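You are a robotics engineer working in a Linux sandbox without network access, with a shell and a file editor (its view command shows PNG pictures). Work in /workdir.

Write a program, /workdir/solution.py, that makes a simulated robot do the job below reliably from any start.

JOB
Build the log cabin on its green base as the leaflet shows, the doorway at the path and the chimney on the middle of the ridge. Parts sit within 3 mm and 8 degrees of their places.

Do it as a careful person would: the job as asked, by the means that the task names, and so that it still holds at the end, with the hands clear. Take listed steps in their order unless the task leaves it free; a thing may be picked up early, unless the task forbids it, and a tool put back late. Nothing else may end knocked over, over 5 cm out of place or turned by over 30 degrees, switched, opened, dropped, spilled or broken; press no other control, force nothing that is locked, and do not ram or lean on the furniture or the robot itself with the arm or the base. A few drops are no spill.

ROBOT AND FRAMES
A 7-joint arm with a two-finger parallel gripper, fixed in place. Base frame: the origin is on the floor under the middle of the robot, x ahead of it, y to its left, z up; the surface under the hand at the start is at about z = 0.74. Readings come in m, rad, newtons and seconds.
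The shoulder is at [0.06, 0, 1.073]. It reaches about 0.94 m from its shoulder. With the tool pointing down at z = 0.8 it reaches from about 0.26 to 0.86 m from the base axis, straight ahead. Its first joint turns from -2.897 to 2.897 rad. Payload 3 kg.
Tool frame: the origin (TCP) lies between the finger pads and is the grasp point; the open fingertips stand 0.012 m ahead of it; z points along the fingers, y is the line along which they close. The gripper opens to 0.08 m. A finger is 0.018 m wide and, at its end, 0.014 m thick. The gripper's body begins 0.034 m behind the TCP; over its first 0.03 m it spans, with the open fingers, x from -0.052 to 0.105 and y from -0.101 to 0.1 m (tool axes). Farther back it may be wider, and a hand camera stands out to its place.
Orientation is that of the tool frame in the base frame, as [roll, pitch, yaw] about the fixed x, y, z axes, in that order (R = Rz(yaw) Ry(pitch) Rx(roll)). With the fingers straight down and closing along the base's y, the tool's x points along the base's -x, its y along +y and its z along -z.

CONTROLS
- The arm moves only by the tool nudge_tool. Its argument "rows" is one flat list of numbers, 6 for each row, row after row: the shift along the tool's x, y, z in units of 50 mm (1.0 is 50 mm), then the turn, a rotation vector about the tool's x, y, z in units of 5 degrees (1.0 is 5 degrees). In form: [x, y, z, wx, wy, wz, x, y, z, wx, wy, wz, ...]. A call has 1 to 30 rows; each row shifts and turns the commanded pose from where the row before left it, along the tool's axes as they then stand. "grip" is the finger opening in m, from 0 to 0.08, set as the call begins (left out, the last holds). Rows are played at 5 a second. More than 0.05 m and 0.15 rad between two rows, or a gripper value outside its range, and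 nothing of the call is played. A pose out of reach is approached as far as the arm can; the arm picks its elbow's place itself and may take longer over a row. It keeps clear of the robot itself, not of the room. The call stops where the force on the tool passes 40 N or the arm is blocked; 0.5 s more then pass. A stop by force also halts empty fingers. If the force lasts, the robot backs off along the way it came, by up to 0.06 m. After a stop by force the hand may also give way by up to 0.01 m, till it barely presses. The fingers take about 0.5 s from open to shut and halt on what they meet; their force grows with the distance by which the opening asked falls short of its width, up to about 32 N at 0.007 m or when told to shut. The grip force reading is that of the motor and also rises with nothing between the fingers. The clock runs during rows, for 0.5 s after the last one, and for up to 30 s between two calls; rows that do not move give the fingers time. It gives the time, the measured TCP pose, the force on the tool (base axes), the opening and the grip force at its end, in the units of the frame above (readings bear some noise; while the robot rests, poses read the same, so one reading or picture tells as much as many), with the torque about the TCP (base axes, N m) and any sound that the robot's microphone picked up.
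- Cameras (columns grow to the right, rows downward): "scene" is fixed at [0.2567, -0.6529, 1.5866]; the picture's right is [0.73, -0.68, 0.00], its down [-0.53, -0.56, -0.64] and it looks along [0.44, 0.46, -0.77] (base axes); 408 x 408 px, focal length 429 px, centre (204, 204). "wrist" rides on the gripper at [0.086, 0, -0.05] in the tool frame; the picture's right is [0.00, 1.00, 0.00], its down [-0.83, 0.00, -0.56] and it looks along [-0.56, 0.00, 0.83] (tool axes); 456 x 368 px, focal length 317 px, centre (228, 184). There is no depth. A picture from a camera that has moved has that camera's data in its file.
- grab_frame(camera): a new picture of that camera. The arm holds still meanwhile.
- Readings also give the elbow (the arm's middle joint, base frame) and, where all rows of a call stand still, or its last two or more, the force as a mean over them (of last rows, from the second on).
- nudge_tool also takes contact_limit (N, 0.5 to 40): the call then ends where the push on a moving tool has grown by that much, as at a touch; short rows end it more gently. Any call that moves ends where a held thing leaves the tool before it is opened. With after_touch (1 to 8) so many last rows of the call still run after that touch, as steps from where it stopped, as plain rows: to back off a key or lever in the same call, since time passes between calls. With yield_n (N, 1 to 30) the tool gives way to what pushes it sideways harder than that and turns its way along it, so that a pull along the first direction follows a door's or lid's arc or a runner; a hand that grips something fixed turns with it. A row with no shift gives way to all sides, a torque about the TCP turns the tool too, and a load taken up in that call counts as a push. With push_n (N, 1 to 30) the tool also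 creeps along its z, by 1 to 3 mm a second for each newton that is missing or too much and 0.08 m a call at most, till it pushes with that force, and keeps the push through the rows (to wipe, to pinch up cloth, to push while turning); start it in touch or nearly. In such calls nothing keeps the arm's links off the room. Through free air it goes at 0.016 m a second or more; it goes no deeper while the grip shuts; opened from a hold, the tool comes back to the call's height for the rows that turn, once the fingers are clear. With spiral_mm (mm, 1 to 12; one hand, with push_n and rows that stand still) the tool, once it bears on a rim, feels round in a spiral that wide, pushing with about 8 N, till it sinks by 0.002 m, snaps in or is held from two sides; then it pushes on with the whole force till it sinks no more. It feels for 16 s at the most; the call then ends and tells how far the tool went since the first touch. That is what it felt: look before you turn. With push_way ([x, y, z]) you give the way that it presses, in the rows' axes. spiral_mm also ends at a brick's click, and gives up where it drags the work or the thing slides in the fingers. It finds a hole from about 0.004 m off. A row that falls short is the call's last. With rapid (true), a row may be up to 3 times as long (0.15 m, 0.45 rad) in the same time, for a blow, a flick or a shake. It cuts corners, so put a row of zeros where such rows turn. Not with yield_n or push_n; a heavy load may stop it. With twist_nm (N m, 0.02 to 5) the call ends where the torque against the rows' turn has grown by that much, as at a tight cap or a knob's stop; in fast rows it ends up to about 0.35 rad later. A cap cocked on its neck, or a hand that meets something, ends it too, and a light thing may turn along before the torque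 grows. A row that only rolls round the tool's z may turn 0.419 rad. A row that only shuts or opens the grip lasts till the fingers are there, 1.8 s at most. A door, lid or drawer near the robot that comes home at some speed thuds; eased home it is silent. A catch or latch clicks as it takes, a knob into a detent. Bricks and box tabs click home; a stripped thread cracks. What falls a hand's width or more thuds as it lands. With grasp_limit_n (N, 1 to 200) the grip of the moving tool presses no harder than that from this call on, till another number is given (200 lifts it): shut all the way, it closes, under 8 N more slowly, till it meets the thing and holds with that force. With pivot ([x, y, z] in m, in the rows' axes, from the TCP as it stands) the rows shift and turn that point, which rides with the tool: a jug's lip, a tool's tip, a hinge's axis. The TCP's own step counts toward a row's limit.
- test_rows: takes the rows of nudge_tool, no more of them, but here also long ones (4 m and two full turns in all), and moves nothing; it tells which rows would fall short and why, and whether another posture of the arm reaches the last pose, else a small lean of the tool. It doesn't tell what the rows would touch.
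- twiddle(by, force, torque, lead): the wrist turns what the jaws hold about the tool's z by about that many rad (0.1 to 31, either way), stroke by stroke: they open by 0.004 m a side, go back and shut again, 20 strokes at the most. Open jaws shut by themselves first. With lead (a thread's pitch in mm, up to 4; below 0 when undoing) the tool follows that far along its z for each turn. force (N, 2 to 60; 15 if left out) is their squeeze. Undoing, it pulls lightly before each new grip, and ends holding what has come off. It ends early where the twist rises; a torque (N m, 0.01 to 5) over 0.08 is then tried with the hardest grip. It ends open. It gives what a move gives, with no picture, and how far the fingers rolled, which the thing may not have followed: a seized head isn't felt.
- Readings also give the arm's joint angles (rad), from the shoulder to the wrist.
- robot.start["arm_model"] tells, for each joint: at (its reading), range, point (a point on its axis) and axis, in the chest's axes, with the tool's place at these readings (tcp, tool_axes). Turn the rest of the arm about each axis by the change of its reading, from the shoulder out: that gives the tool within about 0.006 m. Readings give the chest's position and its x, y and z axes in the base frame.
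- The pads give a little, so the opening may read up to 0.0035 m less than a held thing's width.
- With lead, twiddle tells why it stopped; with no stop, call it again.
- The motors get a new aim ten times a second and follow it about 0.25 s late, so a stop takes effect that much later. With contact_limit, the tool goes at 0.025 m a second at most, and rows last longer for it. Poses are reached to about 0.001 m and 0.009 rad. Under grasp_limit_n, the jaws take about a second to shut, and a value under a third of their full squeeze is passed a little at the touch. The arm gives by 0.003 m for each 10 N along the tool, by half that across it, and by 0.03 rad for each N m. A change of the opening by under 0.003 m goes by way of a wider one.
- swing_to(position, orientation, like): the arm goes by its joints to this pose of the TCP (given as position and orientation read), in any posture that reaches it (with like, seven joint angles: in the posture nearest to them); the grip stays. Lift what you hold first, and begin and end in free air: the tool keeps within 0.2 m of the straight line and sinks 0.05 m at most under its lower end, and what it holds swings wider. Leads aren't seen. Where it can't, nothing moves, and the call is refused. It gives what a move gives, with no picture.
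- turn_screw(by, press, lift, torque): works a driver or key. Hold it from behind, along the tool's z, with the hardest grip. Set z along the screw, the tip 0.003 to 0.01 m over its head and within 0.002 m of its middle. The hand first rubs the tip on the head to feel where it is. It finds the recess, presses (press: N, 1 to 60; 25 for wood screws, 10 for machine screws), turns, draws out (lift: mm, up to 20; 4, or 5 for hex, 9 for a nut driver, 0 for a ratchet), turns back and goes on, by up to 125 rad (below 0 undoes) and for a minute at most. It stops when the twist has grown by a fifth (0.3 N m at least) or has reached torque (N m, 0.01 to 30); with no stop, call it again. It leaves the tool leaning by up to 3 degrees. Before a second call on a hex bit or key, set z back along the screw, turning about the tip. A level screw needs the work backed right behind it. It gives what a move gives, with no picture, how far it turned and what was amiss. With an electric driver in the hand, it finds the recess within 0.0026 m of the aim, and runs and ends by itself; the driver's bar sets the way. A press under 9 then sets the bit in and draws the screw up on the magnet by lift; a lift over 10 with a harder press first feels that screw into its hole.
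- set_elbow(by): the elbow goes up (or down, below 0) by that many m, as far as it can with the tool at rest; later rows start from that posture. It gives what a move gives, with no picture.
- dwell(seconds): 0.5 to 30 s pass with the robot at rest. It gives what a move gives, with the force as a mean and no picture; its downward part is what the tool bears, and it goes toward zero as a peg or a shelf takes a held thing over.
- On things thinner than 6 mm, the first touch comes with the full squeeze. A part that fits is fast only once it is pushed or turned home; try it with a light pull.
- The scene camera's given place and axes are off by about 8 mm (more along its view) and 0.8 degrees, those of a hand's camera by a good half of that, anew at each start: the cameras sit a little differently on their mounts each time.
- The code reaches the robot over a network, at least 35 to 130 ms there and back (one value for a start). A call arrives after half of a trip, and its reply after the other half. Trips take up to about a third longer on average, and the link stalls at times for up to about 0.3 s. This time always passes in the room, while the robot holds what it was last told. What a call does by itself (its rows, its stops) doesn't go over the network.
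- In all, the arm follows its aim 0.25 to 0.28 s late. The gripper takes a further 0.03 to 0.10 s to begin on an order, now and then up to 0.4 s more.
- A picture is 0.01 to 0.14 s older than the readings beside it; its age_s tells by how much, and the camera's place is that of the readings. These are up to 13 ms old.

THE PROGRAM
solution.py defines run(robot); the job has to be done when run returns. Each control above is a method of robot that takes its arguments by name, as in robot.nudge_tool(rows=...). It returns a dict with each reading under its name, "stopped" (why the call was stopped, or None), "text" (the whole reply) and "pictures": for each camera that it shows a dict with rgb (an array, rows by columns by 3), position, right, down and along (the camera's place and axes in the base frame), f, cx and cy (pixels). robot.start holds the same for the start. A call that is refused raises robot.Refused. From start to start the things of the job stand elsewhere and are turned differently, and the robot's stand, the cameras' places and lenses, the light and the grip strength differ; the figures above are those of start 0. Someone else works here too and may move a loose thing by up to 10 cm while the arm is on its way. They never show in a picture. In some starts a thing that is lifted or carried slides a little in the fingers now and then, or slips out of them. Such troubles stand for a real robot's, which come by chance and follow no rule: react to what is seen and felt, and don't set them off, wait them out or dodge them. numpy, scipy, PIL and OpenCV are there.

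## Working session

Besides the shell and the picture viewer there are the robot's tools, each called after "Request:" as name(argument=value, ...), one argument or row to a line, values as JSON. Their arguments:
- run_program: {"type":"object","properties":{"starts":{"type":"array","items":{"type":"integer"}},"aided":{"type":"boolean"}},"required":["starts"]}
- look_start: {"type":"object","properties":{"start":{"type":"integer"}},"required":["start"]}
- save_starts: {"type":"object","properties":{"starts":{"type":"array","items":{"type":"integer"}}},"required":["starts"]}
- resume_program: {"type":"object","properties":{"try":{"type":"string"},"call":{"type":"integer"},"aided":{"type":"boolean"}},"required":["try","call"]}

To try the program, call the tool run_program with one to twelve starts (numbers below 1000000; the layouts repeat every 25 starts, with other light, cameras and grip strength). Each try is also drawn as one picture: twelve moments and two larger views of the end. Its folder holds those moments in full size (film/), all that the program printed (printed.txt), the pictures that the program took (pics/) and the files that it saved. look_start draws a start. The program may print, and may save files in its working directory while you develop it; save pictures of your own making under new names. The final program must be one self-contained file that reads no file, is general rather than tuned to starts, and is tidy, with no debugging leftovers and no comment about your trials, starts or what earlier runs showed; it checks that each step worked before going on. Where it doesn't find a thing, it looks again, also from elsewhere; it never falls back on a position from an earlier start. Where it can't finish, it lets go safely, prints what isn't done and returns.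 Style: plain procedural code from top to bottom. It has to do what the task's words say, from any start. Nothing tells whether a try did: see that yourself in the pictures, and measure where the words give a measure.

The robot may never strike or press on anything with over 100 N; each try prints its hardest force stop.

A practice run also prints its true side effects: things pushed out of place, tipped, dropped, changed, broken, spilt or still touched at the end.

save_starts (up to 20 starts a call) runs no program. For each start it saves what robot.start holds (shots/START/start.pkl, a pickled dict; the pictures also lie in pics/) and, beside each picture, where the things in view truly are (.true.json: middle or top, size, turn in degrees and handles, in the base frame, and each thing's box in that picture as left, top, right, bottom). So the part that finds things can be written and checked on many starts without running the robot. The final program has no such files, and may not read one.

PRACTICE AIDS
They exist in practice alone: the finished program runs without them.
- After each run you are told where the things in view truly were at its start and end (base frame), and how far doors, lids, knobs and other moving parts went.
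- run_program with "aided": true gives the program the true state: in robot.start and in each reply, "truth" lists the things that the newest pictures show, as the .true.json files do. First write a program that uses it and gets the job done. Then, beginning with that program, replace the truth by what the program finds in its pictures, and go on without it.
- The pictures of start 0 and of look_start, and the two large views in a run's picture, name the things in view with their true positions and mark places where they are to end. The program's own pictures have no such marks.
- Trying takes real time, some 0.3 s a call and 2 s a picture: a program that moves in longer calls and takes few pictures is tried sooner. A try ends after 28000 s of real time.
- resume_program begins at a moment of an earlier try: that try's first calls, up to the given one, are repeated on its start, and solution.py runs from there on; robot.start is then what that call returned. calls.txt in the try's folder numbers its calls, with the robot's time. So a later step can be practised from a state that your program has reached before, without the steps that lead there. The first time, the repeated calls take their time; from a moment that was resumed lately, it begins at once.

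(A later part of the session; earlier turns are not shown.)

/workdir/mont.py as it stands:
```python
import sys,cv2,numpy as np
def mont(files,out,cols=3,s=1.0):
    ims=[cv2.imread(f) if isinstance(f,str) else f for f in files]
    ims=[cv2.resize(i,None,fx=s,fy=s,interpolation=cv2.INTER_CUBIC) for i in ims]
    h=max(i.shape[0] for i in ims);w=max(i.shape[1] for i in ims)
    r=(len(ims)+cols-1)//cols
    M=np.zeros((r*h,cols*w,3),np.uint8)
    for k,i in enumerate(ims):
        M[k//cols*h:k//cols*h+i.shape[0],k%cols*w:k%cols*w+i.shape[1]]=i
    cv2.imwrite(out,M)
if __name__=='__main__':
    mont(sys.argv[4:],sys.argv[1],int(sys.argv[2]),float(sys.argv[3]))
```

```bash
cd /workdir && cat src/60_plan.py
```

```text
# ---------------------------------------------------------------- choosing the next move

HOVER = 50 * MM     # the hand takes its close look from this far back
MOST_LEAN = 58 * DEG
BY_ENDS = turn(z=np.pi / 2)


def hand_lean(poses):
    """Angle between the fingers and straight down."""
    return np.arccos(np.clip(-poses[..., 2, 2], -1, 1))


def both_ways(*angles):
    return sorted({sign * angle for angle in angles for sign in (1, -1)})


def spaced(*offsets, z=0):
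    return [(x, 0, z) for x in offsets]


SQUARE = [(pitch, 0) for pitch in both_ways(0, 10, 20, 30, 40, 45, 50)]
ASKEW = list(product(both_ways(0, 20, 30), both_ways(8, 15, 21)))
STEEP = [(pitch, 0) for pitch in both_ways(60, 90, 125, 135, 180)]


def grasps(kind, frame, width, centres, depths, leans, cost=0):
    """Tool poses on a part. The fingers close along the frame's y; the first centre and depth are the best.

    A grasp is steady enough to build with if it is square, nearly upright, and shows the camera the part's end.
    The slack is what a grasp needs in extra opening where it is askew.
    """
    found, shape = [], SHAPES[kind]
    for centre, depth, (pitch, roll) in product(centres, depths, leans):
        square = shift(*np.array(centre) * MM) @ frame @ turn(y=pitch * DEG) @ shift(z=depth * MM) @ DOWN
        x, _, z = apply(inverse(square), shape["samples"][:, 0]).T
        covered = TIP - z[abs(x) < 9 * MM].min()
        pose = square @ shift(z=TIP - covered / 2) @ turn(x=roll * DEG) @ shift(z=covered / 2 - TIP)
        slack = covered * np.sin(abs(roll) * DEG)
        room = [min(outside(solid, apply(pose, points)).min() for solid in shape["hull"])
                for points in (HAND_BODY, finger_points((width + 5) * MM + slack))]
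        x, _, z = apply(inverse(pose), shape["corners"]).T
        if room[0] > 10 * MM and room[1] > 0.5 * MM and covered > (3.9 + width / 2 * np.sin(abs(roll) * DEG)) * MM:
            found.append({"pose": pose, "square": square, "width": width * MM, "slack": slack,
                          "steady": cost == roll == 0 and hand_lean(pose) < 21 * DEG and (x + 0.07 * z).max() < 78 * MM,
                          "cost": cost + np.linalg.norm(np.subtract(centre, centres[0])) / 25
                          + abs(depth - depths[0]) / 4 + abs(pitch) / 15 + abs(roll) / 5})
    return found


GRASPS = {
    "side log": grasps("side log", UPRIGHT, 14, spaced(-20, -35, -50, 0, 20, 50, 80), (6, 9, 12, 14.5), SQUARE + ASKEW)
    + grasps("side log", ON_SIDE, 19, spaced(-20, -50, 0, 20, 50), (8, 11, 14.5), SQUARE + ASKEW),
    "end log": grasps("end log", UPRIGHT, 14, spaced(0, -10, 10, -20, 20, -50, 50), (6, 9, 12, 14.5), SQUARE + ASKEW)
    + grasps("end log", ON_SIDE, 19, spaced(0, -10, 10, -20, 20), (8, 11, 14.5), SQUARE + ASKEW),
    "door log": grasps("door log", BY_ENDS, 42, spaced(0), (6, 8, 11, 14.5), SQUARE + STEEP)
    + grasps("door log", UPRIGHT, 14, spaced(0, -14, 14), (6, 9, 12), SQUARE + ASKEW + STEEP, cost=2)
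    + grasps("door log", ON_SIDE, 19, spaced(-14, 14), (8, 11), SQUARE + ASKEW, cost=4),
    "gable": grasps("gable", UPRIGHT, 14, spaced(0) + spaced(-20, 20, z=-6) + spaced(-40, 40, z=-10), (7, 12, 17),
                    SQUARE + ASKEW)
    + grasps("gable", ON_SIDE, APEX, spaced(0), (12, 10, 15), SQUARE + ASKEW),
    "roof panel": grasps("roof panel", UPRIGHT, 13, spaced(-28, -45, 0, 25, 50, -70, 70, z=5), (7, 9.5, 12, 14),
                         SQUARE + ASKEW)
    + grasps("roof panel", OVERTURNED @ BY_ENDS, 10, spaced(56.5, z=-8.5), (11.2,), [(10, 0), (-10, 0)])
    + grasps("roof panel", OVERTURNED @ BY_ENDS, 10, spaced(56.5, z=-16.2), (9,), [(80, 0), (-80, 0)]),
    "chimney": grasps("chimney", BY_ENDS, 27, spaced(0, z=14), (3, 7), SQUARE + ASKEW + STEEP)
    + grasps("chimney", UPRIGHT, 30, spaced(0, z=14), (3, 7), SQUARE + ASKEW + STEEP)
    + grasps("chimney", BY_ENDS, 24, spaced(0, z=-10), (5, 8), STEEP, cost=1)
    + grasps("chimney", UPRIGHT, 28, spaced(0, z=-14), (5, 8), STEEP, cost=1),
}

# The ways to set a part down for a better grasp, the most helpful first. From a slight tilt it rights itself.
HELPFUL_LIES = {
    "side log": [UPRIGHT, ON_END, ON_SIDE],
    "end log": [UPRIGHT, ON_END, ON_SIDE],
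    "door log": [UPRIGHT, turn(x=15 * DEG), ON_SIDE, ON_END],
    "gable": [UPRIGHT],
    "roof panel": [UPRIGHT, turn(x=70 * DEG)],
    "chimney": [UPRIGHT, turn(x=10 * DEG), turn(y=10 * DEG), ON_SIDE, ON_END, OVERTURNED],
}

# Parts that cannot be righted from lying flat are first propped like this on the edge of a board (y points off it).
PROPPED = {
    "gable": shift(0, 16.5 * MM, -BOARD * MM) @ turn(x=62 * DEG) @ shift(0, 7.1 * MM, APEX / 2 * MM),
    "roof panel": shift(0, 18 * MM, -BOARD * MM) @ turn(x=136 * DEG) @ shift(0, 32.3 * MM, 1.5 * MM),
}


def hand_fits(world, pose, opening, part):
    """Whether the hand can come to this pose and leave it again, and has not failed there before."""
    way = [pose @ shift(z=-back) for back in (0, HOVER / 2, HOVER)]
    return (all(reachable(world, step) for step in way)
            and all(clearance(world, apply(step, finger_points(opening)) + (0, 0, MM), part) > 1.4 * MM
                    and clearance(world, apply(step, HAND_BODY), part) > 4 * MM for step in way)
            and all(clearance(world, knuckle_points(world, step)) > 10 * MM for step in way)
            and all(abs(apply(pose, HAND_BODY) - apply(failed, HAND_BODY)).max() > 8 * MM
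                    for failed in world["failed"]))


def best_access(world, part, poses, grasp, gaps):
    """The easiest way to have the grasp on the part at one of the poses: cost, pose and opening."""
    options = [(np.inf, None, None)]
    for pose in (pose @ alike for pose in poses for alike in part["shape"]["alike"]):
        if hand_lean(pose @ grasp["pose"]) < MOST_LEAN:
            stretch, twist = arm_posture(world, pose @ grasp["pose"])[:2]
            cost = ramp(stretch, 0.67, 0.71) + ramp(abs(twist - 45 * DEG), 90 * DEG, 150 * DEG)
            for rank, opening in enumerate(grasp["width"] + grasp["slack"] + np.array(gaps) * MM):
                if cost + 0.5 * rank < options[-1][0] and hand_fits(world, pose @ grasp["pose"], opening, part):
                    options.append((cost + 0.5 * rank, pose, opening))
    return options[-1]


def within_reach(world, part, pose, choices):
    """The grasps with which the arm reaches the part at this pose, with the hand above the table. Cheapest first."""
    tools = (pose @ np.array(part["shape"]["alike"]))[:, None] @ np.array([grasp["pose"] for grasp in choices])
    heights = tools[..., 2, :3] @ HAND_BODY.T + tools[..., 2, 3:]
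    possible = reachable(world, tools) & (hand_lean(tools) < MOST_LEAN) & (heights.min(-1) > world["table"])
    return sorted(compress(choices, possible.any(0)), key=lambda grasp: grasp["cost"])


def taking(world, part, pose, grasp):
    return best_access(world, part, [pose], grasp, (5,) if grasp["slack"] else (20, 12, 7))


def best_move(world, parts, goals, choices):
    """The easiest way to bring one of the parts to one of the goals with one of the grasps, or None."""
    best, least = None, np.inf
    for grasp in sorted(choices, key=lambda grasp: grasp["cost"]):
        if grasp["cost"] >= least:
            break
        for part in parts:
            coming, start, opening = taking(world, part, part["pose"], grasp)
            if grasp["cost"] + coming < least:
                leaving, goal, _ = best_access(world, part, goals, grasp, (4,) if grasp["slack"] else (8,))
                if grasp["cost"] + coming + leaving < least:
                    least = grasp["cost"] + coming + leaving
                    best = {"part": part, "grasp": grasp, "start": start, "opening": opening,
                            "goal": goal, "final": False}
    return best


def free_spots(world, part):
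    """Level places with room for the part and the hand, the best first."""
    spots = apply(world["room"], grid(np.arange(-0.48, -0.1, 0.02), np.arange(-0.4, 0.38, 0.02), (0,)))
    spots[:, 2] = ground(world, spots)
    taken = np.vstack([apply(thing["pose"], thing["shape"]["samples"][::9, 0])
                       for thing in [world["base"]] + others(world["loose"], part)])
    room = np.linalg.norm(spots[:, None, :2] - taken[:, :2], axis=2).min(1) - part["shape"]["radius"]
    room = np.minimum(room, 0.08)
    for angle in np.arange(12) * np.pi / 6:
        rim = spots + apply(turn(z=angle), (part["shape"]["radius"] + 8 * MM, 0, 0))
        room[abs(ground(world, rim) - spots[:, 2]) > MM] -= 0.02
    costs = (0.08 * np.linalg.norm(spots - part["pose"][:3, 3], axis=1) - room
             + 0.3 * np.maximum(abs(np.linalg.norm(spots[:, :2], axis=1) - 0.58) - 0.08, 0))
    chosen = []
    for spot in spots[np.argsort(costs)]:
        if len(chosen) < 4 and all(np.linalg.norm(spot - other) > 0.08 for other in chosen):
            chosen.append(spot)
    return chosen


def spare_poses(world, part, lie):
    """The part in this lie on the free spots, turned every way, those across the arm's line first."""
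    yaws = (np.array(sorted(np.arange(-180, 180, 22.5), key=abs)) - 90) * DEG
    return [level_pose(world, part["shape"], spot, heading(spot) + yaw, lie)
            for spot in free_spots(world, part) for yaw in yaws]


def plan_aside(world, part, lies):
    """A move that brings the part to a free spot, in the first of the lies from which it can be righted. Or None."""
    takes = [grasp for grasp in within_reach(world, part, part["pose"], GRASPS[part["kind"]])
             if taking(world, part, part["pose"], grasp)[2]]
    later = dict(world, loose=others(world["loose"], part))
    for rank, lie in enumerate(lies if takes else []):
        for goal in spare_poses(world, part, lie):
            move = best_move(world, [part], [goal], within_reach(world, part, goal, takes))
            if move and (rank == 0 or lie[2, 2] > 0.3 or plan_aside(later, dict(part, pose=goal), lies[:rank])):
                return move
    return None


def plan_raise(world, part):
    """A stroke in which the pad of one finger tips a leaning gable on to its foot, or None."""
    pose = max((part["pose"] @ alike for alike in part["shape"]["alike"]), key=lambda pose: pose[2, 1])
    tilt = np.arctan2(pose[2, 1], pose[2, 2])
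    if part["kind"] != "gable" or not 20 * DEG < tilt < 72 * DEG:
        return None
    hinge = pose @ shift(0, -7.1 * MM, -APEX / 2 * MM)
    arc = [apply(hinge @ turn(x=-angle), (0, 0, APEX * MM)) for angle in np.arange(0, tilt - 12 * DEG, 3 * DEG)]
    upright = hinge @ turn(x=-tilt)
    back = -5 * MM * upright[:3, 1]
    for roll, flip in product((12, 0), (0, np.pi)):
        hand = upright @ turn(x=roll * DEG) @ shift(0, WIDE_OPEN / 2, TIP - 4 * MM) @ turn(z=flip) @ DOWN
        path = [shift(*point - hinge[:3, 3]) @ hand for point in [arc[0] + back] + arc + [arc[-1] + back]]
        if all(hand_fits(world, tool, WIDE_OPEN, part) for tool in (path[0], path[-2])):
            return {"part": part, "path": path, "opening": WIDE_OPEN, "options": {"contact_limit": 8}}
    return None


def plan_topple(world, part):
    """A stroke in which the pad of one finger lays an overturned gable on its face, or None."""
    if part["pose"][2, 2] > -0.5:
        return None
    for alike, pitch, flip in product(part["shape"]["alike"], (0, 25, -25, 50, -50), (0, np.pi)):
        foot = part["pose"] @ alike @ shift(0, -7.1 * MM, -APEX / 2 * MM) @ turn(y=np.pi + pitch * DEG)
        hand = shift(0, WIDE_OPEN / 2, TIP - 6 * MM) @ turn(z=flip) @ DOWN
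        path = [foot @ shift(y=y * MM) @ hand for y in range(-5, 26)]
        if all(hand_fits(world, tool, WIDE_OPEN, part) for tool in (path[0], path[-1])):
            return {"part": part, "path": path, "opening": WIDE_OPEN, "options": {"contact_limit": 8}}
    return None


def plan_righting(world, part):
    return plan_aside(world, part, HELPFUL_LIES[part["kind"]]) or plan_raise(world, part)


def plan_prop(world, part):
    """A move that props a fallen part on the nearest edge of a board from where it can be righted, or None."""
    if part["kind"] not in PROPPED:
        return None
    goals = [board["pose"] @ turn(z=side * np.pi / 2) @ shift(offset, board["shape"]["corners"][:, 1 - side % 2].max())
             @ PROPPED[part["kind"]] for board, side, offset in product(world["boards"], range(4), (0, -0.05, 0.05))]
    for goal in sorted(goals, key=lambda goal: gap_between(goal, part["pose"])[0]):
        if clearance(world, apply(shift(z=5 * MM) @ goal, part["shape"]["samples"][::5, 0]), part) > 2 * MM:
            move = best_move(world, [part], [goal], GRASPS[part["kind"]])
            if move and plan_righting(dict(world, loose=others(world["loose"], part)), dict(part, pose=goal)):
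                return move
    return None


def distance_between(first, second, lift=0.0):
    """Least distance from the first thing, lifted by so much, to the second."""
    points = apply(inverse(second["pose"]) @ shift(z=lift) @ first["pose"], first["shape"]["samples"][:, 0])
    return min(outside(solid, points).min() for solid in second["shape"]["hull"])


def overlaps(world, part, motions):
    """After each motion, the share of the part that meets something.

    A part rides up on a board that it lies on. A roof panel does not: its rim and cleats catch on any step.
    """
    start, catching = apply(part["pose"], part["shape"]["samples"][::3, 0]), part["kind"] == "roof panel"
    boards = [board for board in world["boards"] if catching or distance_between(part, board, -5 * MM) > -3 * MM]
    points = np.vstack([apply(motion, start) for motion in motions])
    things = others([world["leaflet"]] + world["loose"] + world["built"], part)
    heights = ground(dict(world, boards=boards), points, things).reshape(len(motions), -1)
    passable = np.maximum(start[:, 2] - MM, ground(world, start) + 3 * MM) if catching else start[:, 2] + 5 * MM
    x, y, _ = apply(inverse(world["room"]), points).T
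    off_table = (abs(y) > HALF_TABLE - 5 * MM) | (x < -0.53)
    return np.maximum((heights > passable).mean(1), off_table.reshape(len(motions), -1).any(1))


def drag_ways(world, part, spots):
    """The ways on which the part, pressed at one of the spots, can slide round other things, brushing them at most.

    Gives the cost and the motions of each way, the cheapest first.
    """
    axis = np.arange(-25, 26) * 10 * MM
    shifts = grid(axis, axis, (0,))
    motions = [shift(*step) for step in shifts]
    overlap = overlaps(world, part, motions)
    overlap[np.linalg.norm(spots + shifts[:, None] - world["shoulder"], axis=2).min(1) > FINGER_REACH] = 1
    room = distance_transform_edt(overlap.reshape(len(axis), -1) == 0).ravel()
    tolls = (12 + 20 / (room + 0.4) + 2000 * overlap).reshape(len(axis), -1)
    links = KDTree(shifts).sparse_distance_matrix(KDTree(shifts), 15 * MM).tocoo()
    rows, columns = np.divmod([links.row, links.col], len(axis))
    links.data *= np.max([tolls[corner] for corner in product(rows, columns)], axis=0)
    costs, before = dijkstra(links.tocsr(), indices=len(shifts) // 2, return_predecessors=True)
    ways = {}
    for cell in np.argsort(costs):
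        ways[cell] = ways.get(before[cell], []) + [motions[cell]]
    return [(costs[cell], way) for cell, way in ways.items() if overlap[cell] < 0.1 and len(way) > 2]


def grasp_cost(world, part, motions, most):
    """The cost of the cheapest grasp that takes the part after each of the motions; infinite if it is over the most."""
    poses = [motion @ part["pose"] for motion in motions]
    choices = [grasp for grasp in within_reach(world, part, poses[-1], GRASPS[part["kind"]]) if grasp["cost"] < most]
    poses = [resting(world, part["shape"], pose) for pose in poses if choices]
    for grasp in choices:
        if all(taking(world, part, pose, grasp)[2] for pose in poses):
            return grasp["cost"]
    return np.inf


def pressing_stroke(world, part, spot, way):
    """A stroke in which the shut fingertips press on the part over the spot and take it along the way. Or None."""
    for pitch, yaw in product((0, 20, 35, 45, -20, -35, -45), (0, 15, -15, 30, -30, 60, -60, 90, -90, 120, 150, 180)):
        tool = turn(z=heading(spot) + yaw * DEG) @ turn(y=-pitch * DEG) @ DOWN
        tool = shift(*spot - apply(tool, (9 * MM * np.sign(pitch), 0, TIP))) @ tool
        tips = apply(tool, finger_points(0))
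        tool = shift(z=(ground(world, tips, [part]) - tips[:, 2]).max()) @ tool
        poses = [motion @ tool for motion in way]
        if all(hand_fits(world, pose, 0, part) for pose in poses):
            path = [tool] * 6 + [pose for a, b in zip(poses, poses[1:]) for pose in straight(a, b, 2 * MM)]
            return {"part": part, "path": path, "opening": 0,
                    "options": {"push_n": 4, "push_way": (-tool[2, :3]).tolist(), "contact_limit": 12}}
    return None


def plan_drag(world, part):
    """A stroke that draws the part the first stretch of the way to where it is easy to grasp. Or None."""
    end = max(part["shape"]["corners"][:, 0].max() - 35 * MM, 0)
    spots = apply(part["pose"], spaced(*sorted(both_ways(0, 0.5 * end, end), key=abs)))
    best, least = None, np.inf
    for cost, way in drag_ways(world, part, spots)[:800:2]:
        cost += grasp_cost(world, part, way[-2:], least - cost)
        for count, spot in product((13, 9, 5), spots) if cost < least else ():
            move = pressing_stroke(world, part, spot, way[:count])
            if move:
                best, least = move, cost
                break
    return best


def uncovered(world, parts):
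    """Those of the parts that have no loose part lying on them."""
    return [part for part in parts
            if all(distance_between(part, other, 10 * MM) > -3 * MM for other in others(world["loose"], part))]


def plan_move(world):
    """The next move: the next part to its place, or else one that makes room for that. None if there is none."""
    kind, place = STEPS[len(world["built"])]
    site = make_thing("site", world["base"]["pose"])
    in_the_way = [part for part in world["loose"] if distance_between(part, site) < 0]
    wanted = in_the_way or [part for part in world["loose"] if part["kind"] == kind]
    if len(in_the_way) < 2 and all(part["kind"] == kind for part in wanted):
        steady = [grasp for grasp in GRASPS[kind] if grasp["steady"]]
        move = best_move(world, uncovered(world, wanted), [world["base"]["pose"] @ place], steady)
        if move:
            return dict(move, final=True)
    crowding = [part for part in world["loose"]
                if any(distance_between(part, other) < 30 * MM for other in others(wanted, part))]
    for part in uncovered(world, wanted + crowding + (world["built"][-1:] if in_the_way else [])):
        move = (plan_righting(world, part) or plan_prop(world, part)
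                or part["kind"] == "gable" and (plan_aside(world, part, [ON_SIDE]) or plan_topple(world, part)))
        if move:
            return move
    for part in uncovered(world, wanted + crowding):
        move = plan_drag(world, part)
        if move:
            return move
    return None
```

```bash
cd /workdir && cat src/70_move.py
```

```text
# ---------------------------------------------------------------- moving a part

def other_lies(world, part):
    """The part's pose and the others that it could be mistaken for."""
    pose, shape = part["pose"], part["shape"]
    turned = pose @ (BY_ENDS if part["kind"] == "chimney" else ON_SIDE)
    guesses = [resting(world, shape, pose), resting(world, shape, turned)]
    return [pose] + [guess for guess in guesses if abs(guess[2, 3] - pose[2, 3]) < 5 * MM]


def holding(world, grasp):
    """Whether the fingers stand as far apart as this grasp needs."""
    return -4 * MM < world["reading"]["gripper_width"] - grasp["width"] < 1.5 * MM + grasp["slack"]


def look_closely(world, part):
    """Refits the part to a new picture. Tells whether it lies as expected; right after a shift, more leniently."""
    view, shape = snap(world), part["shape"]
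    score, pose = best_fit(world, part["kind"], other_lies(world, part), [view], (12, 8, 5, 3, 2), part)
    settled = resting(world, shape, pose)
    if abs(apply(settled, shape["corners"]) - apply(pose, shape["corners"])).max() < 3 * MM:
        hiders = hulls(neighbours(world, shape, pose[:3, 3], part))
        settled = fit(shape, settled, [view], (5, 3, 2), leeway(5, 5, 0.1, 0.1, 0.1, 5, inverse(settled)), hiders)
        if agreement(shape, settled, [view], hiders) > score - 0.15:
            pose = settled
    debug(world, "close", view, part["kind"], pose, part["pose"], score)
    distance, angle = gap_between(part["pose"], pose)
    if score < (0.45 if world["failed"] else 0.6) or mistaken(world, part["kind"], score, pose, [view], part):
        world["doubt"] = pose[:3, 3]
        return False
    part.update(pose=pose, shifted=max(distance / (4 * MM), angle / (7 * DEG)) > (2.5 if part["shifted"] else 1))
    return not part["shifted"]


def still_there(world, part):
    """Whether a new picture shows the part where it was seen last."""
    view = snap(world)
    score, pose = best_fit(world, part["kind"], [part["pose"]], [view], (4, 2), part)
    debug(world, "close", view, part["kind"], pose, part["pose"], score)
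    return score > (0.7 if part["shape"]["radius"] > 0.05 else 0.5) and gap_between(part["pose"], pose)[0] < 3 * MM


def approach(world, goal, opening):
    """Lowers the open fingers to the goal, gently. Tells whether nothing was in their way."""
    ready = goal @ shift(z=-22 * MM)
    if (play(world, straight(world["aim"], ready, 15 * MM) + [ready])
            and steer(world, ready, finger_points(opening), 1.2 * MM)):
        path = [world["aim"] @ shift(z=depth * MM) for depth in (4, 7, 10, 13, 16, 18, 19.5, 21, 22)]
        play(world, path, contact_limit=5)
    return gap_between(goal, world["tool"])[0] < 3.7 * MM


def note_failure(world, part, pose):
    """Rules out this tool pose for now, and has the part sought afresh."""
    world["failed"].append(pose)
    world["doubt"] = part["pose"][:3, 3]
    part["doubted"] = True


def reach_for(world, move):
    """Brings the open fingers round the part. Tells whether they are there."""
    part, grasp = move["part"], move["grasp"]
    part["pose"] = move["start"]
    free = travel(world, part["pose"] @ grasp["pose"] @ shift(z=-HOVER), grip=move["opening"])
    for second_time in (False, True):
        if free and not look_closely(world, part):
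            if world["doubt"] is None:
                return False
            break
        if not free or not approach(world, part["pose"] @ grasp["pose"], move["opening"]):
            break
        if second_time or grasp["slack"] or still_there(world, part):
            return True
        withdraw(world)
    log("   blocked", step_between(part["pose"] @ grasp["pose"], world["tool"]) / U, world["reading"]["wrist_force"], (world["reading"]["stopped"] or "")[:40])
    note_failure(world, part, move["start"] @ grasp["pose"])
    return False


def withdraw(world):
    slide(world, -world["aim"][:3, 2] * HOVER, 10 * MM)


def pick_up(world, move):
    """Grips the part and lifts it. Tells whether it is in the hand."""
    part, grasp = move["part"], move["grasp"]
    if reach_for(world, move):
        miss = step_between(part["pose"] @ grasp["pose"], world["tool"]) * (1, 0, 1, 0, 1, 0)
        set_grip(world, 0)
        log("   width", world["reading"]["gripper_width"], world["reading"]["wrist_force"], (miss / U)[[0, 2]], (step_between(part["pose"] @ grasp["pose"], world["tool"]) / U)[[0, 2]], quiet=holding(world, grasp))
        if holding(world, grasp):
            forget(world, part)
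            world.update(held=part, hold=inverse(stepped(grasp["pose"], miss)), failed=[])
            slide(world, (0, 0, 25 * MM), 6 * MM)
            return True
        set_grip(world, move["opening"])
        note_failure(world, part, move["start"] @ grasp["pose"])
    withdraw(world)
    return False


def stroke(world, move):
    """Draws or tips a part with the fingertips, which leaves it to be found anew."""
    part, path = move["part"], move["path"]
    planned = part["pose"]
    there = travel(world, path[0] @ shift(z=-HOVER), grip=move["opening"])
    if there and look_closely(world, part):
        path = [shift(*(part["pose"] - planned)[:3, 3]) @ pose for pose in path]
        if approach(world, path[0], move["opening"]):
            play(world, path[1:], **move["options"])
            part["pose"] = path[-1] @ inverse(path[0]) @ part["pose"]
        log("   stroke", (world["tool"] - path[-1])[:3, 3] / MM, world["reading"]["wrist_force"], (world["reading"]["stopped"] or "")[:60])
        world["aim"] = world["tool"]
        withdraw(world)
    elif there and world["doubt"] is None:
        return
    note_failure(world, part, move["path"][0])


def measure_hold(world, grasp):
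    """Sees how the held part sits between the fingers, where its weight may have made it sink and tip.

    Gives the view and the score of the fit.
    """
    view, shape, hold, tool = snap(world), world["held"]["shape"], world["hold"], world["tool"]
    holds = [hold, inverse(grasp["square"])] if grasp["slack"] else [hold]
    down = -tool[2, :3] * (1, 0, 1)
    tipping = np.clip(np.cross(hold[:3, 3], down)[1] / (12 * MM), -1, 1)
    fits = []
    for pitch, depth, doubt, start in product((0, 6, 13, 22), (0, 3, 8), (0.3, 2), holds):
        stiffness = leeway(doubt, 0.5, 5, 0.1 + grasp["slack"] / MM, 2, 0.3, inverse(hold))
        guess = tool @ shift(*depth * MM * down) @ turn(y=tipping * pitch * DEG) @ start
        pose = fit(shape, guess, [view], (8, 5, 3, 2) if pitch + depth + doubt > 1 else (4, 3, 2), stiffness)
        fits.append((agreement(shape, pose, [view]) - 0.005 * (pitch + depth + 5 * doubt), pose))
    score, pose = max(fits, key=lambda entry: entry[0])
    debug(world, "hold", view, world["held"]["kind"], pose, tool @ hold, score)
    if score > 0.35:
        world["hold"] = inverse(tool) @ pose
    return view, score


def height_over(world, goal):
    return (world["tool"] @ world["hold"] - goal)[2, 3]


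def lower(world, goal, above, below):
    """Lowers the held part on to the goal until it touches. Gives how far above the goal that was."""
    ready = shift(z=above) @ goal @ inverse(world["hold"])
    load = apply(world["hold"], world["held"]["shape"]["corners"])
    if (play(world, straight(world["aim"], ready, 3 * MM) + [ready], contact_limit=5)
            and steer(world, ready, load, 0.6 * MM)):
        slide(world, (0, 0, -above - below), 1.2 * MM, contact_limit=4)
    log("   seat", step_between(goal, world["tool"] @ world["hold"]) / U, world["reading"]["wrist_force"], world["reading"]["gripper_width"], (world["reading"]["stopped"] or "free")[-50:])
    return height_over(world, goal)


def likeliest_offset(misses):
    """Where the notches most likely mesh, given the offsets at which they did not."""
    offsets = grid(np.linspace(-3, 3, 25), np.linspace(-3, 3, 25)) * MM
    chances = np.exp(-np.hypot(np.linalg.norm(offsets, axis=1), 0.7 * MM) / (0.6 * MM))
    for miss in misses:
        chances *= 1 - 0.5 * ramp(abs(offsets - miss).max(1), MM, 0.3 * MM)
    return offsets[np.argmax(chances)]


def rub(world, goal):
    """Rubs the held part lightly over the logs towards the goal, so that it sinks in where the notches mesh.

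    Gives how far above the goal it ends.
    """
    world["aim"] = world["tool"]
    way = (goal - world["tool"] @ world["hold"])[:3, 3] * (1, 1, 0)
    path = straight(world["tool"], shift(*way) @ world["tool"], 0.25 * MM)
    play(world, path + path[-1:] * 2, push_n=2, push_way=(-world["tool"][2, :3]).tolist())
    world["aim"] = world["tool"]
    if height_over(world, goal) < 3.2 * MM:
        slide(world, (0, 0, -7 * MM), 1.2 * MM, contact_limit=3)
    log("   rub", step_between(goal, world["tool"] @ world["hold"]) / U, world["reading"]["wrist_force"])
    return height_over(world, goal)


def seat(world, grasp, goal):
    """Sets the held part into its place on the cabin. Tells whether it has sunk in there."""
    part, misses = world["held"], []
    notched = part["kind"] not in ("roof panel", "chimney")
    if part["kind"] == "roof panel":
        # Set down a little way up the slope, it clears the gables' lips and then slides down to them.
        goal = goal @ shift(y=3 * MM * np.sign(goal[2, 1]))
    for _ in range(8):
        view, score = measure_hold(world, grasp)
        load = part["shape"]["hull"], world["tool"] @ world["hold"]
        if (score < 0.3 and not misses) or base_misfit(world, view, [load]) > 0.12:
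            return False
        for rubbing in (False, True, True, True) if notched else (False,):
            target = goal @ shift(*likeliest_offset(misses))
            height = rub(world, target) if rubbing else lower(world, target, 7 * MM, 5 * MM)
            if height < -4 * MM or height > 12 * MM or not holding(world, grasp):
                return False
            if height < 2.3 * MM:
                ease_home(world, shift(z=height + 0.3 * MM) @ goal)
                return True
            misses.append(step_between(shift(z=height) @ goal, world["tool"] @ world["hold"])[:2])
        slide(world, (0, 0, 5 * MM), 5 * MM)
    return False


def ease_home(world, goal):
    """Eases the seated part, and the logs under it within their play, towards the goal."""
    for _ in range(3):
        error = (goal - world["tool"] @ world["hold"])[:3, 3]
        if np.linalg.norm(error[:2]) < 0.8 * MM or not slide(world, 0.7 * error, MM, contact_limit=4):
            break
    log("   centred", step_between(goal, world["tool"] @ world["hold"]) / U, quiet=True)


def release(world, pile):
    """Lets go of the held part, which joins the loose or the built ones, and withdraws."""
    part = world["held"]
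    part["pose"] = world["tool"] @ world["hold"]
    set_grip(world, min(world["reading"]["gripper_width"] + 9 * MM, WIDE_OPEN))
    world[pile].append(part)
    world["held"] = None
    withdraw(world)


def set_aside(world, move):
    """Puts the held part down beside the cabin. Where there is room, it makes up for how it sits in the fingers."""
    part, grasp = move["part"], move["grasp"]
    measure_hold(world, grasp)
    goals = spare_poses(world, part, UPRIGHT) if move["final"] else [move["goal"]]
    goal = best_access(world, part, goals, dict(grasp, pose=inverse(world["hold"]) @ shift(z=-3 * MM)), (0,))[1]
    if goal is None:
        goal = move["start" if move["final"] else "goal"] @ grasp["pose"] @ world["hold"]
        points = apply(goal, part["shape"]["samples"][:, 0])
        goal = shift(z=max(0, *ground(world, points) - points[:, 2])) @ goal
    if holding(world, grasp):
        travel(world, shift(z=1.5 * SAG) @ goal @ inverse(world["hold"]))
    if holding(world, grasp):
        measure_hold(world, grasp)
        if lower(world, goal, 8 * MM, 15 * MM) < 25 * MM:
            release(world, "loose")


def let_go(world):
    """Puts down a part that sits in the fingers in an unknown way, feeling for the table on a free spot."""
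    part = world["held"]
    spot = free_spots(world, part)[0]
    height = 2 * part["shape"]["radius"] + HOVER
    if travel(world, shift(*spot) @ shift(z=height) @ turn(z=heading(spot)) @ DOWN):
        slide(world, (0, 0, TIP + 2 * MM - height), 4 * MM, contact_limit=3)
    release(world, "loose")


def deliver(world, move):
    """Carries the held part to its goal or, failing that, to a free spot. Tells whether it is at its goal."""
    grasp = move["grasp"]
    if move["final"]:
        if travel(world, shift(z=2 * SAG) @ move["goal"] @ inverse(world["hold"])) and seat(world, grasp, move["goal"]):
            release(world, "built")
            return True
        slide(world, (0, 0, 25 * MM), 8 * MM)
    if holding(world, grasp):
        log("   aside", world["reading"]["gripper_width"])
        set_aside(world, move)
    log("   DROPPED", world["reading"]["clock"], world["tool"][:3, 3] / MM, world["reading"]["gripper_width"], quiet=not world["held"])
    arrived = not move["final"] and not world["held"]
    if world["held"] and world["reading"]["gripper_width"] > 2 * MM:
        let_go(world)
    world.update(held=None, doubt=world["tool"][:3, 3])
    move["part"]["doubted"] = True
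    return arrived
```

```bash
cd /workdir && sed -n 215,400p runs/062_start404/calls.txt | awk '{printf "%s:%d%s ", $1,$2,substr($4,1,1)}'; echo; ls runs/062_start404/pics | head -8; ls runs/062_start404/pics | wc -l; cat sv.py; cat off.py | head -60; cat runs/062_start404/pics/$(ls runs/062_start404/pics | grep json | sed -n 100p)
```

```text
215:549s 216:553n 217:553g 218:557n 219:557g 220:567n 221:567g 222:600n 223:602n 224:602g 225:637n 226:638g 227:640n 228:641g 229:643n 230:643g 231:645n 232:646g 233:648n 234:648g 235:651n 236:651g 237:654n 238:655g 239:657n 240:657g 241:660n 242:660g 243:663n 244:663g 245:698n 246:698g 247:703n 248:703g 249:735n 250:735g 251:771n 252:774n 253:774g 254:808n 255:808g 256:812n 257:812g 258:842n 259:842g 260:879n 261:881n 262:881g 263:916n 264:916g 265:921n 266:921g 267:938n 268:939g 269:968n 270:969n 271:970g 272:1004n 273:1004g 274:1006n 275:1007g 276:1009n 277:1009g 278:1011n 279:1012g 280:1014n 281:1014g 282:1017n 283:1017g 284:1020n 285:1021g 286:1022s 287:1024n 288:1024g 289:1026n 290:1027g 291:1030n 292:1030g 293:1063n 294:1063g 295:1067n 296:1067g 297:1096n 298:1096g 299:1133n 300:1135n 301:1135g 302:1169n 303:1170g 304:1174n 305:1174g 306:1200n 307:1201g 308:1237n 309:1239n 310:1240g 311:1276n 312:1276g 313:1278n 314:1280n 315:1280g 316:1284n 317:1284g 318:1303n 319:1303g 320:1330n 321:1332n 322:1332g 323:1360s 324:1366n 325:1366g 326:1369n 327:1369g 328:1371n 329:1371g 330:1374n 331:1374g 332:1375s 333:1377n 334:1378g 335:1380n 336:1381g 337:1383n 338:1384g 339:1386n 340:1386g 341:1389n 342:1389g 343:1392n 344:1392g 345:1428n 346:1428g 347:1432n 348:1432g 349:1460n 350:1460g 351:1497n 352:1499n 353:1499g 354:1533n 355:1534g 356:1538n 357:1538g 358:1572n 359:1572g 360:1609n 361:1611n 362:1611g 363:1645n 364:1646g 365:1651n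 366:1651g 367:1670n 368:1670g 369:1696n 370:1697n 371:1697g 372:1731n 373:1732g 374:1734n 375:1734g 376:1737n 377:1737g 378:1739n 379:1739g 380:1742n 381:1742g 382:1745n 383:1745g 384:1748n 385:1748g 386:1751n 387:1751g 388:1753n 389:1753g 390:1756n 391:1756g 392:1777n 393:1777g 394:1778n 395:1779n 396:1781n 397:1782g 398:1783n 399:1785n 400:1788n 
000_scene.json
000_scene.png
000_wrist.json
000_wrist.png
001_scene.json
001_scene.png
003_wrist.json
003_wrist.png
522
# sv.py cols scale run:i,j,k run:i ...
import sys
from off import *
ims=[]
for a in sys.argv[3:]:
    r,idx=a.split(':');D=dbg(r)
    ims+=[show(D[int(i)],1,r[-4:]+' '+i) for i in idx.split(',')]
mont(ims,'/workdir/tmp/a.png',int(sys.argv[1]),float(sys.argv[2]))
import pickle,json,time,glob
from core import *
from mont import mont
np.set_printoptions(precision=2,suppress=True,linewidth=170)
U=np.repeat([MM,DEG],3)
class Rb: pass
def bright(rgb,g=0.65): return (255*(rgb[:,:,::-1]/255.)**g).astype(np.uint8)
def fat(v,cast):
    v=dict(v);v['smooth']=cv2.GaussianBlur(v['rgb'].astype(np.float32),(0,0),0.6);v['maps']=colour_maps(v['rgb'],cast)
    v['light']=l=np.log(v['smooth'].mean(2)+15);v['slopes']=np.dstack([cv2.Sobel(l,-1,1,0),cv2.Sobel(l,-1,0,1)])/8;return v
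def load(s,run='011'):
    d=pickle.load(open(f'runs/{run}_start{s}/data.pkl','rb'))
    r=Rb();r.start=d['start'];w=new_world(r);w['mount']=d['mount'];w['base']['pose']=d['base'];w['table']=d['base'][2,3]-.024
    return w,[fat(v,w['cast']) for v in d['cal']],[fat(v,w['cast']) for v in d['sur']]
def draw(v,things,s=2,hiders=()):
    im=cv2.resize(bright(v['rgb']),None,fx=s,fy=s,interpolation=cv2.INTER_CUBIC)
    for t in things:
        idx,px,n,rim=outline(t.get('shape') or SHAPES[t['kind']],t['pose'],v,hiders)
        for u,r in zip(px,rim): cv2.circle(im,tuple(np.round(((u+.5)*s-.5)*8).astype(int)),5,(255,255,0) if r else (255,0,255),-1,cv2.LINE_AA,3)
    return im
def truth(s):
    T={}
    for c in('scene','wrist'):
        for x in json.load(open(f'shots/{s%25}/pics/000_{c}.true.json'))['things']: T[tuple(x['centre'])]=x
    return list(T.values())
STARTS=[2,4,5,7,8,15,16,19,21,24]
def dbg(run):
    D=[]
    with open(f'/workdir/runs/{run}/dbg.pkl' if run!='fake' else '/workdir/tmp/fake/dbg.pkl','rb') as f:
        while True:
            try: D.append(pickle.load(f))
            except EOFError: return D
def full(t): return dict({'doubted':False,'shifted':False,**t},shape=t.get('shape') or SHAPES[t['kind']])
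def show(d,s=1,label=''):
    im=draw(d['view'],[d['part']] if d['part'] and d['tag']!='end' else [],s);cv2.putText(im,f"{label} {d['tag']}",(3,14),0,.5,(255,255,255),1);return im
def world_of(D,i):
    d=D[i];return dict(room=d['workbench']@shift(y=.58),cast=d['cast'],mount=d['mount'],base=make_thing('base',d['base']),leaflet=make_thing('leaflet',d['leaflet']),built=[full(t) for t in d['built']],loose=[full(t) for t in d['loose']],boards=D[0]['boards'],shoulder=d['shoulder'],lens=d['lens'],table=d['table'],tool=None,aim=None,workbench=make_thing('workbench',d.get('workbench')),held=None,hold=d.get('hold'),failed=[],doubt=None,hunch=(0,None),hunches=[],black=0)
{"position": [0.7583, -0.3177, 0.9274], "right": [0.9997, 0.0256, -0.0004], "down": [0.0181, -0.6922, 0.7215], "along": [0.0182, -0.7213, -0.6924], "f": 317.0, "cx": 228.0, "cy": 184.0, "age_s": 0.033}
```

```bash
cd /workdir && cat > pv.py <<'P'
# pv.py run cols scale call,call,...   shows the pictures taken by these grab_frame calls
import sys,glob,os
from PIL import Image,ImageDraw
run,cols,s=sys.argv[1],int(sys.argv[2]),float(sys.argv[3])
calls=[l.split() for l in open(f'runs/{run}/calls.txt')]
g=[int(c[0]) for c in calls if c[3]=='grab_frame']
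ps=sorted([p for p in glob.glob(f'runs/{run}/pics/*.png') if not os.path.basename(p).startswith('000')],key=lambda p:int(os.path.basename(p).split('_')[0]))
print(len(g),len(ps))
m=dict(zip(g,ps))
want=[int(x) for x in sys.argv[4].split(',')]
W,H=int(456*s),int(368*s)
sheet=Image.new('RGB',(W*cols,H*((len(want)+cols-1)//cols)))
for k,c in enumerate(want):
    im=Image.open(m[c]).convert('RGB').point(lambda v:int(255*(v/255)**.7)).resize((W,H));ImageDraw.Draw(im).text((4,4),f'{c} {os.path.basename(m[c])}',fill=(255,255,0))
    sheet.paste(im,(k%cols*W,k//cols*H))
sheet.save('tmp/a.png')
P
python3 pv.py 062_start404 4 0.85 221,224,246,250,253,259,262,268,271,298,301,310,319,322,368,371,393
```

```text
259 259
```

View /workdir/tmp/a.png

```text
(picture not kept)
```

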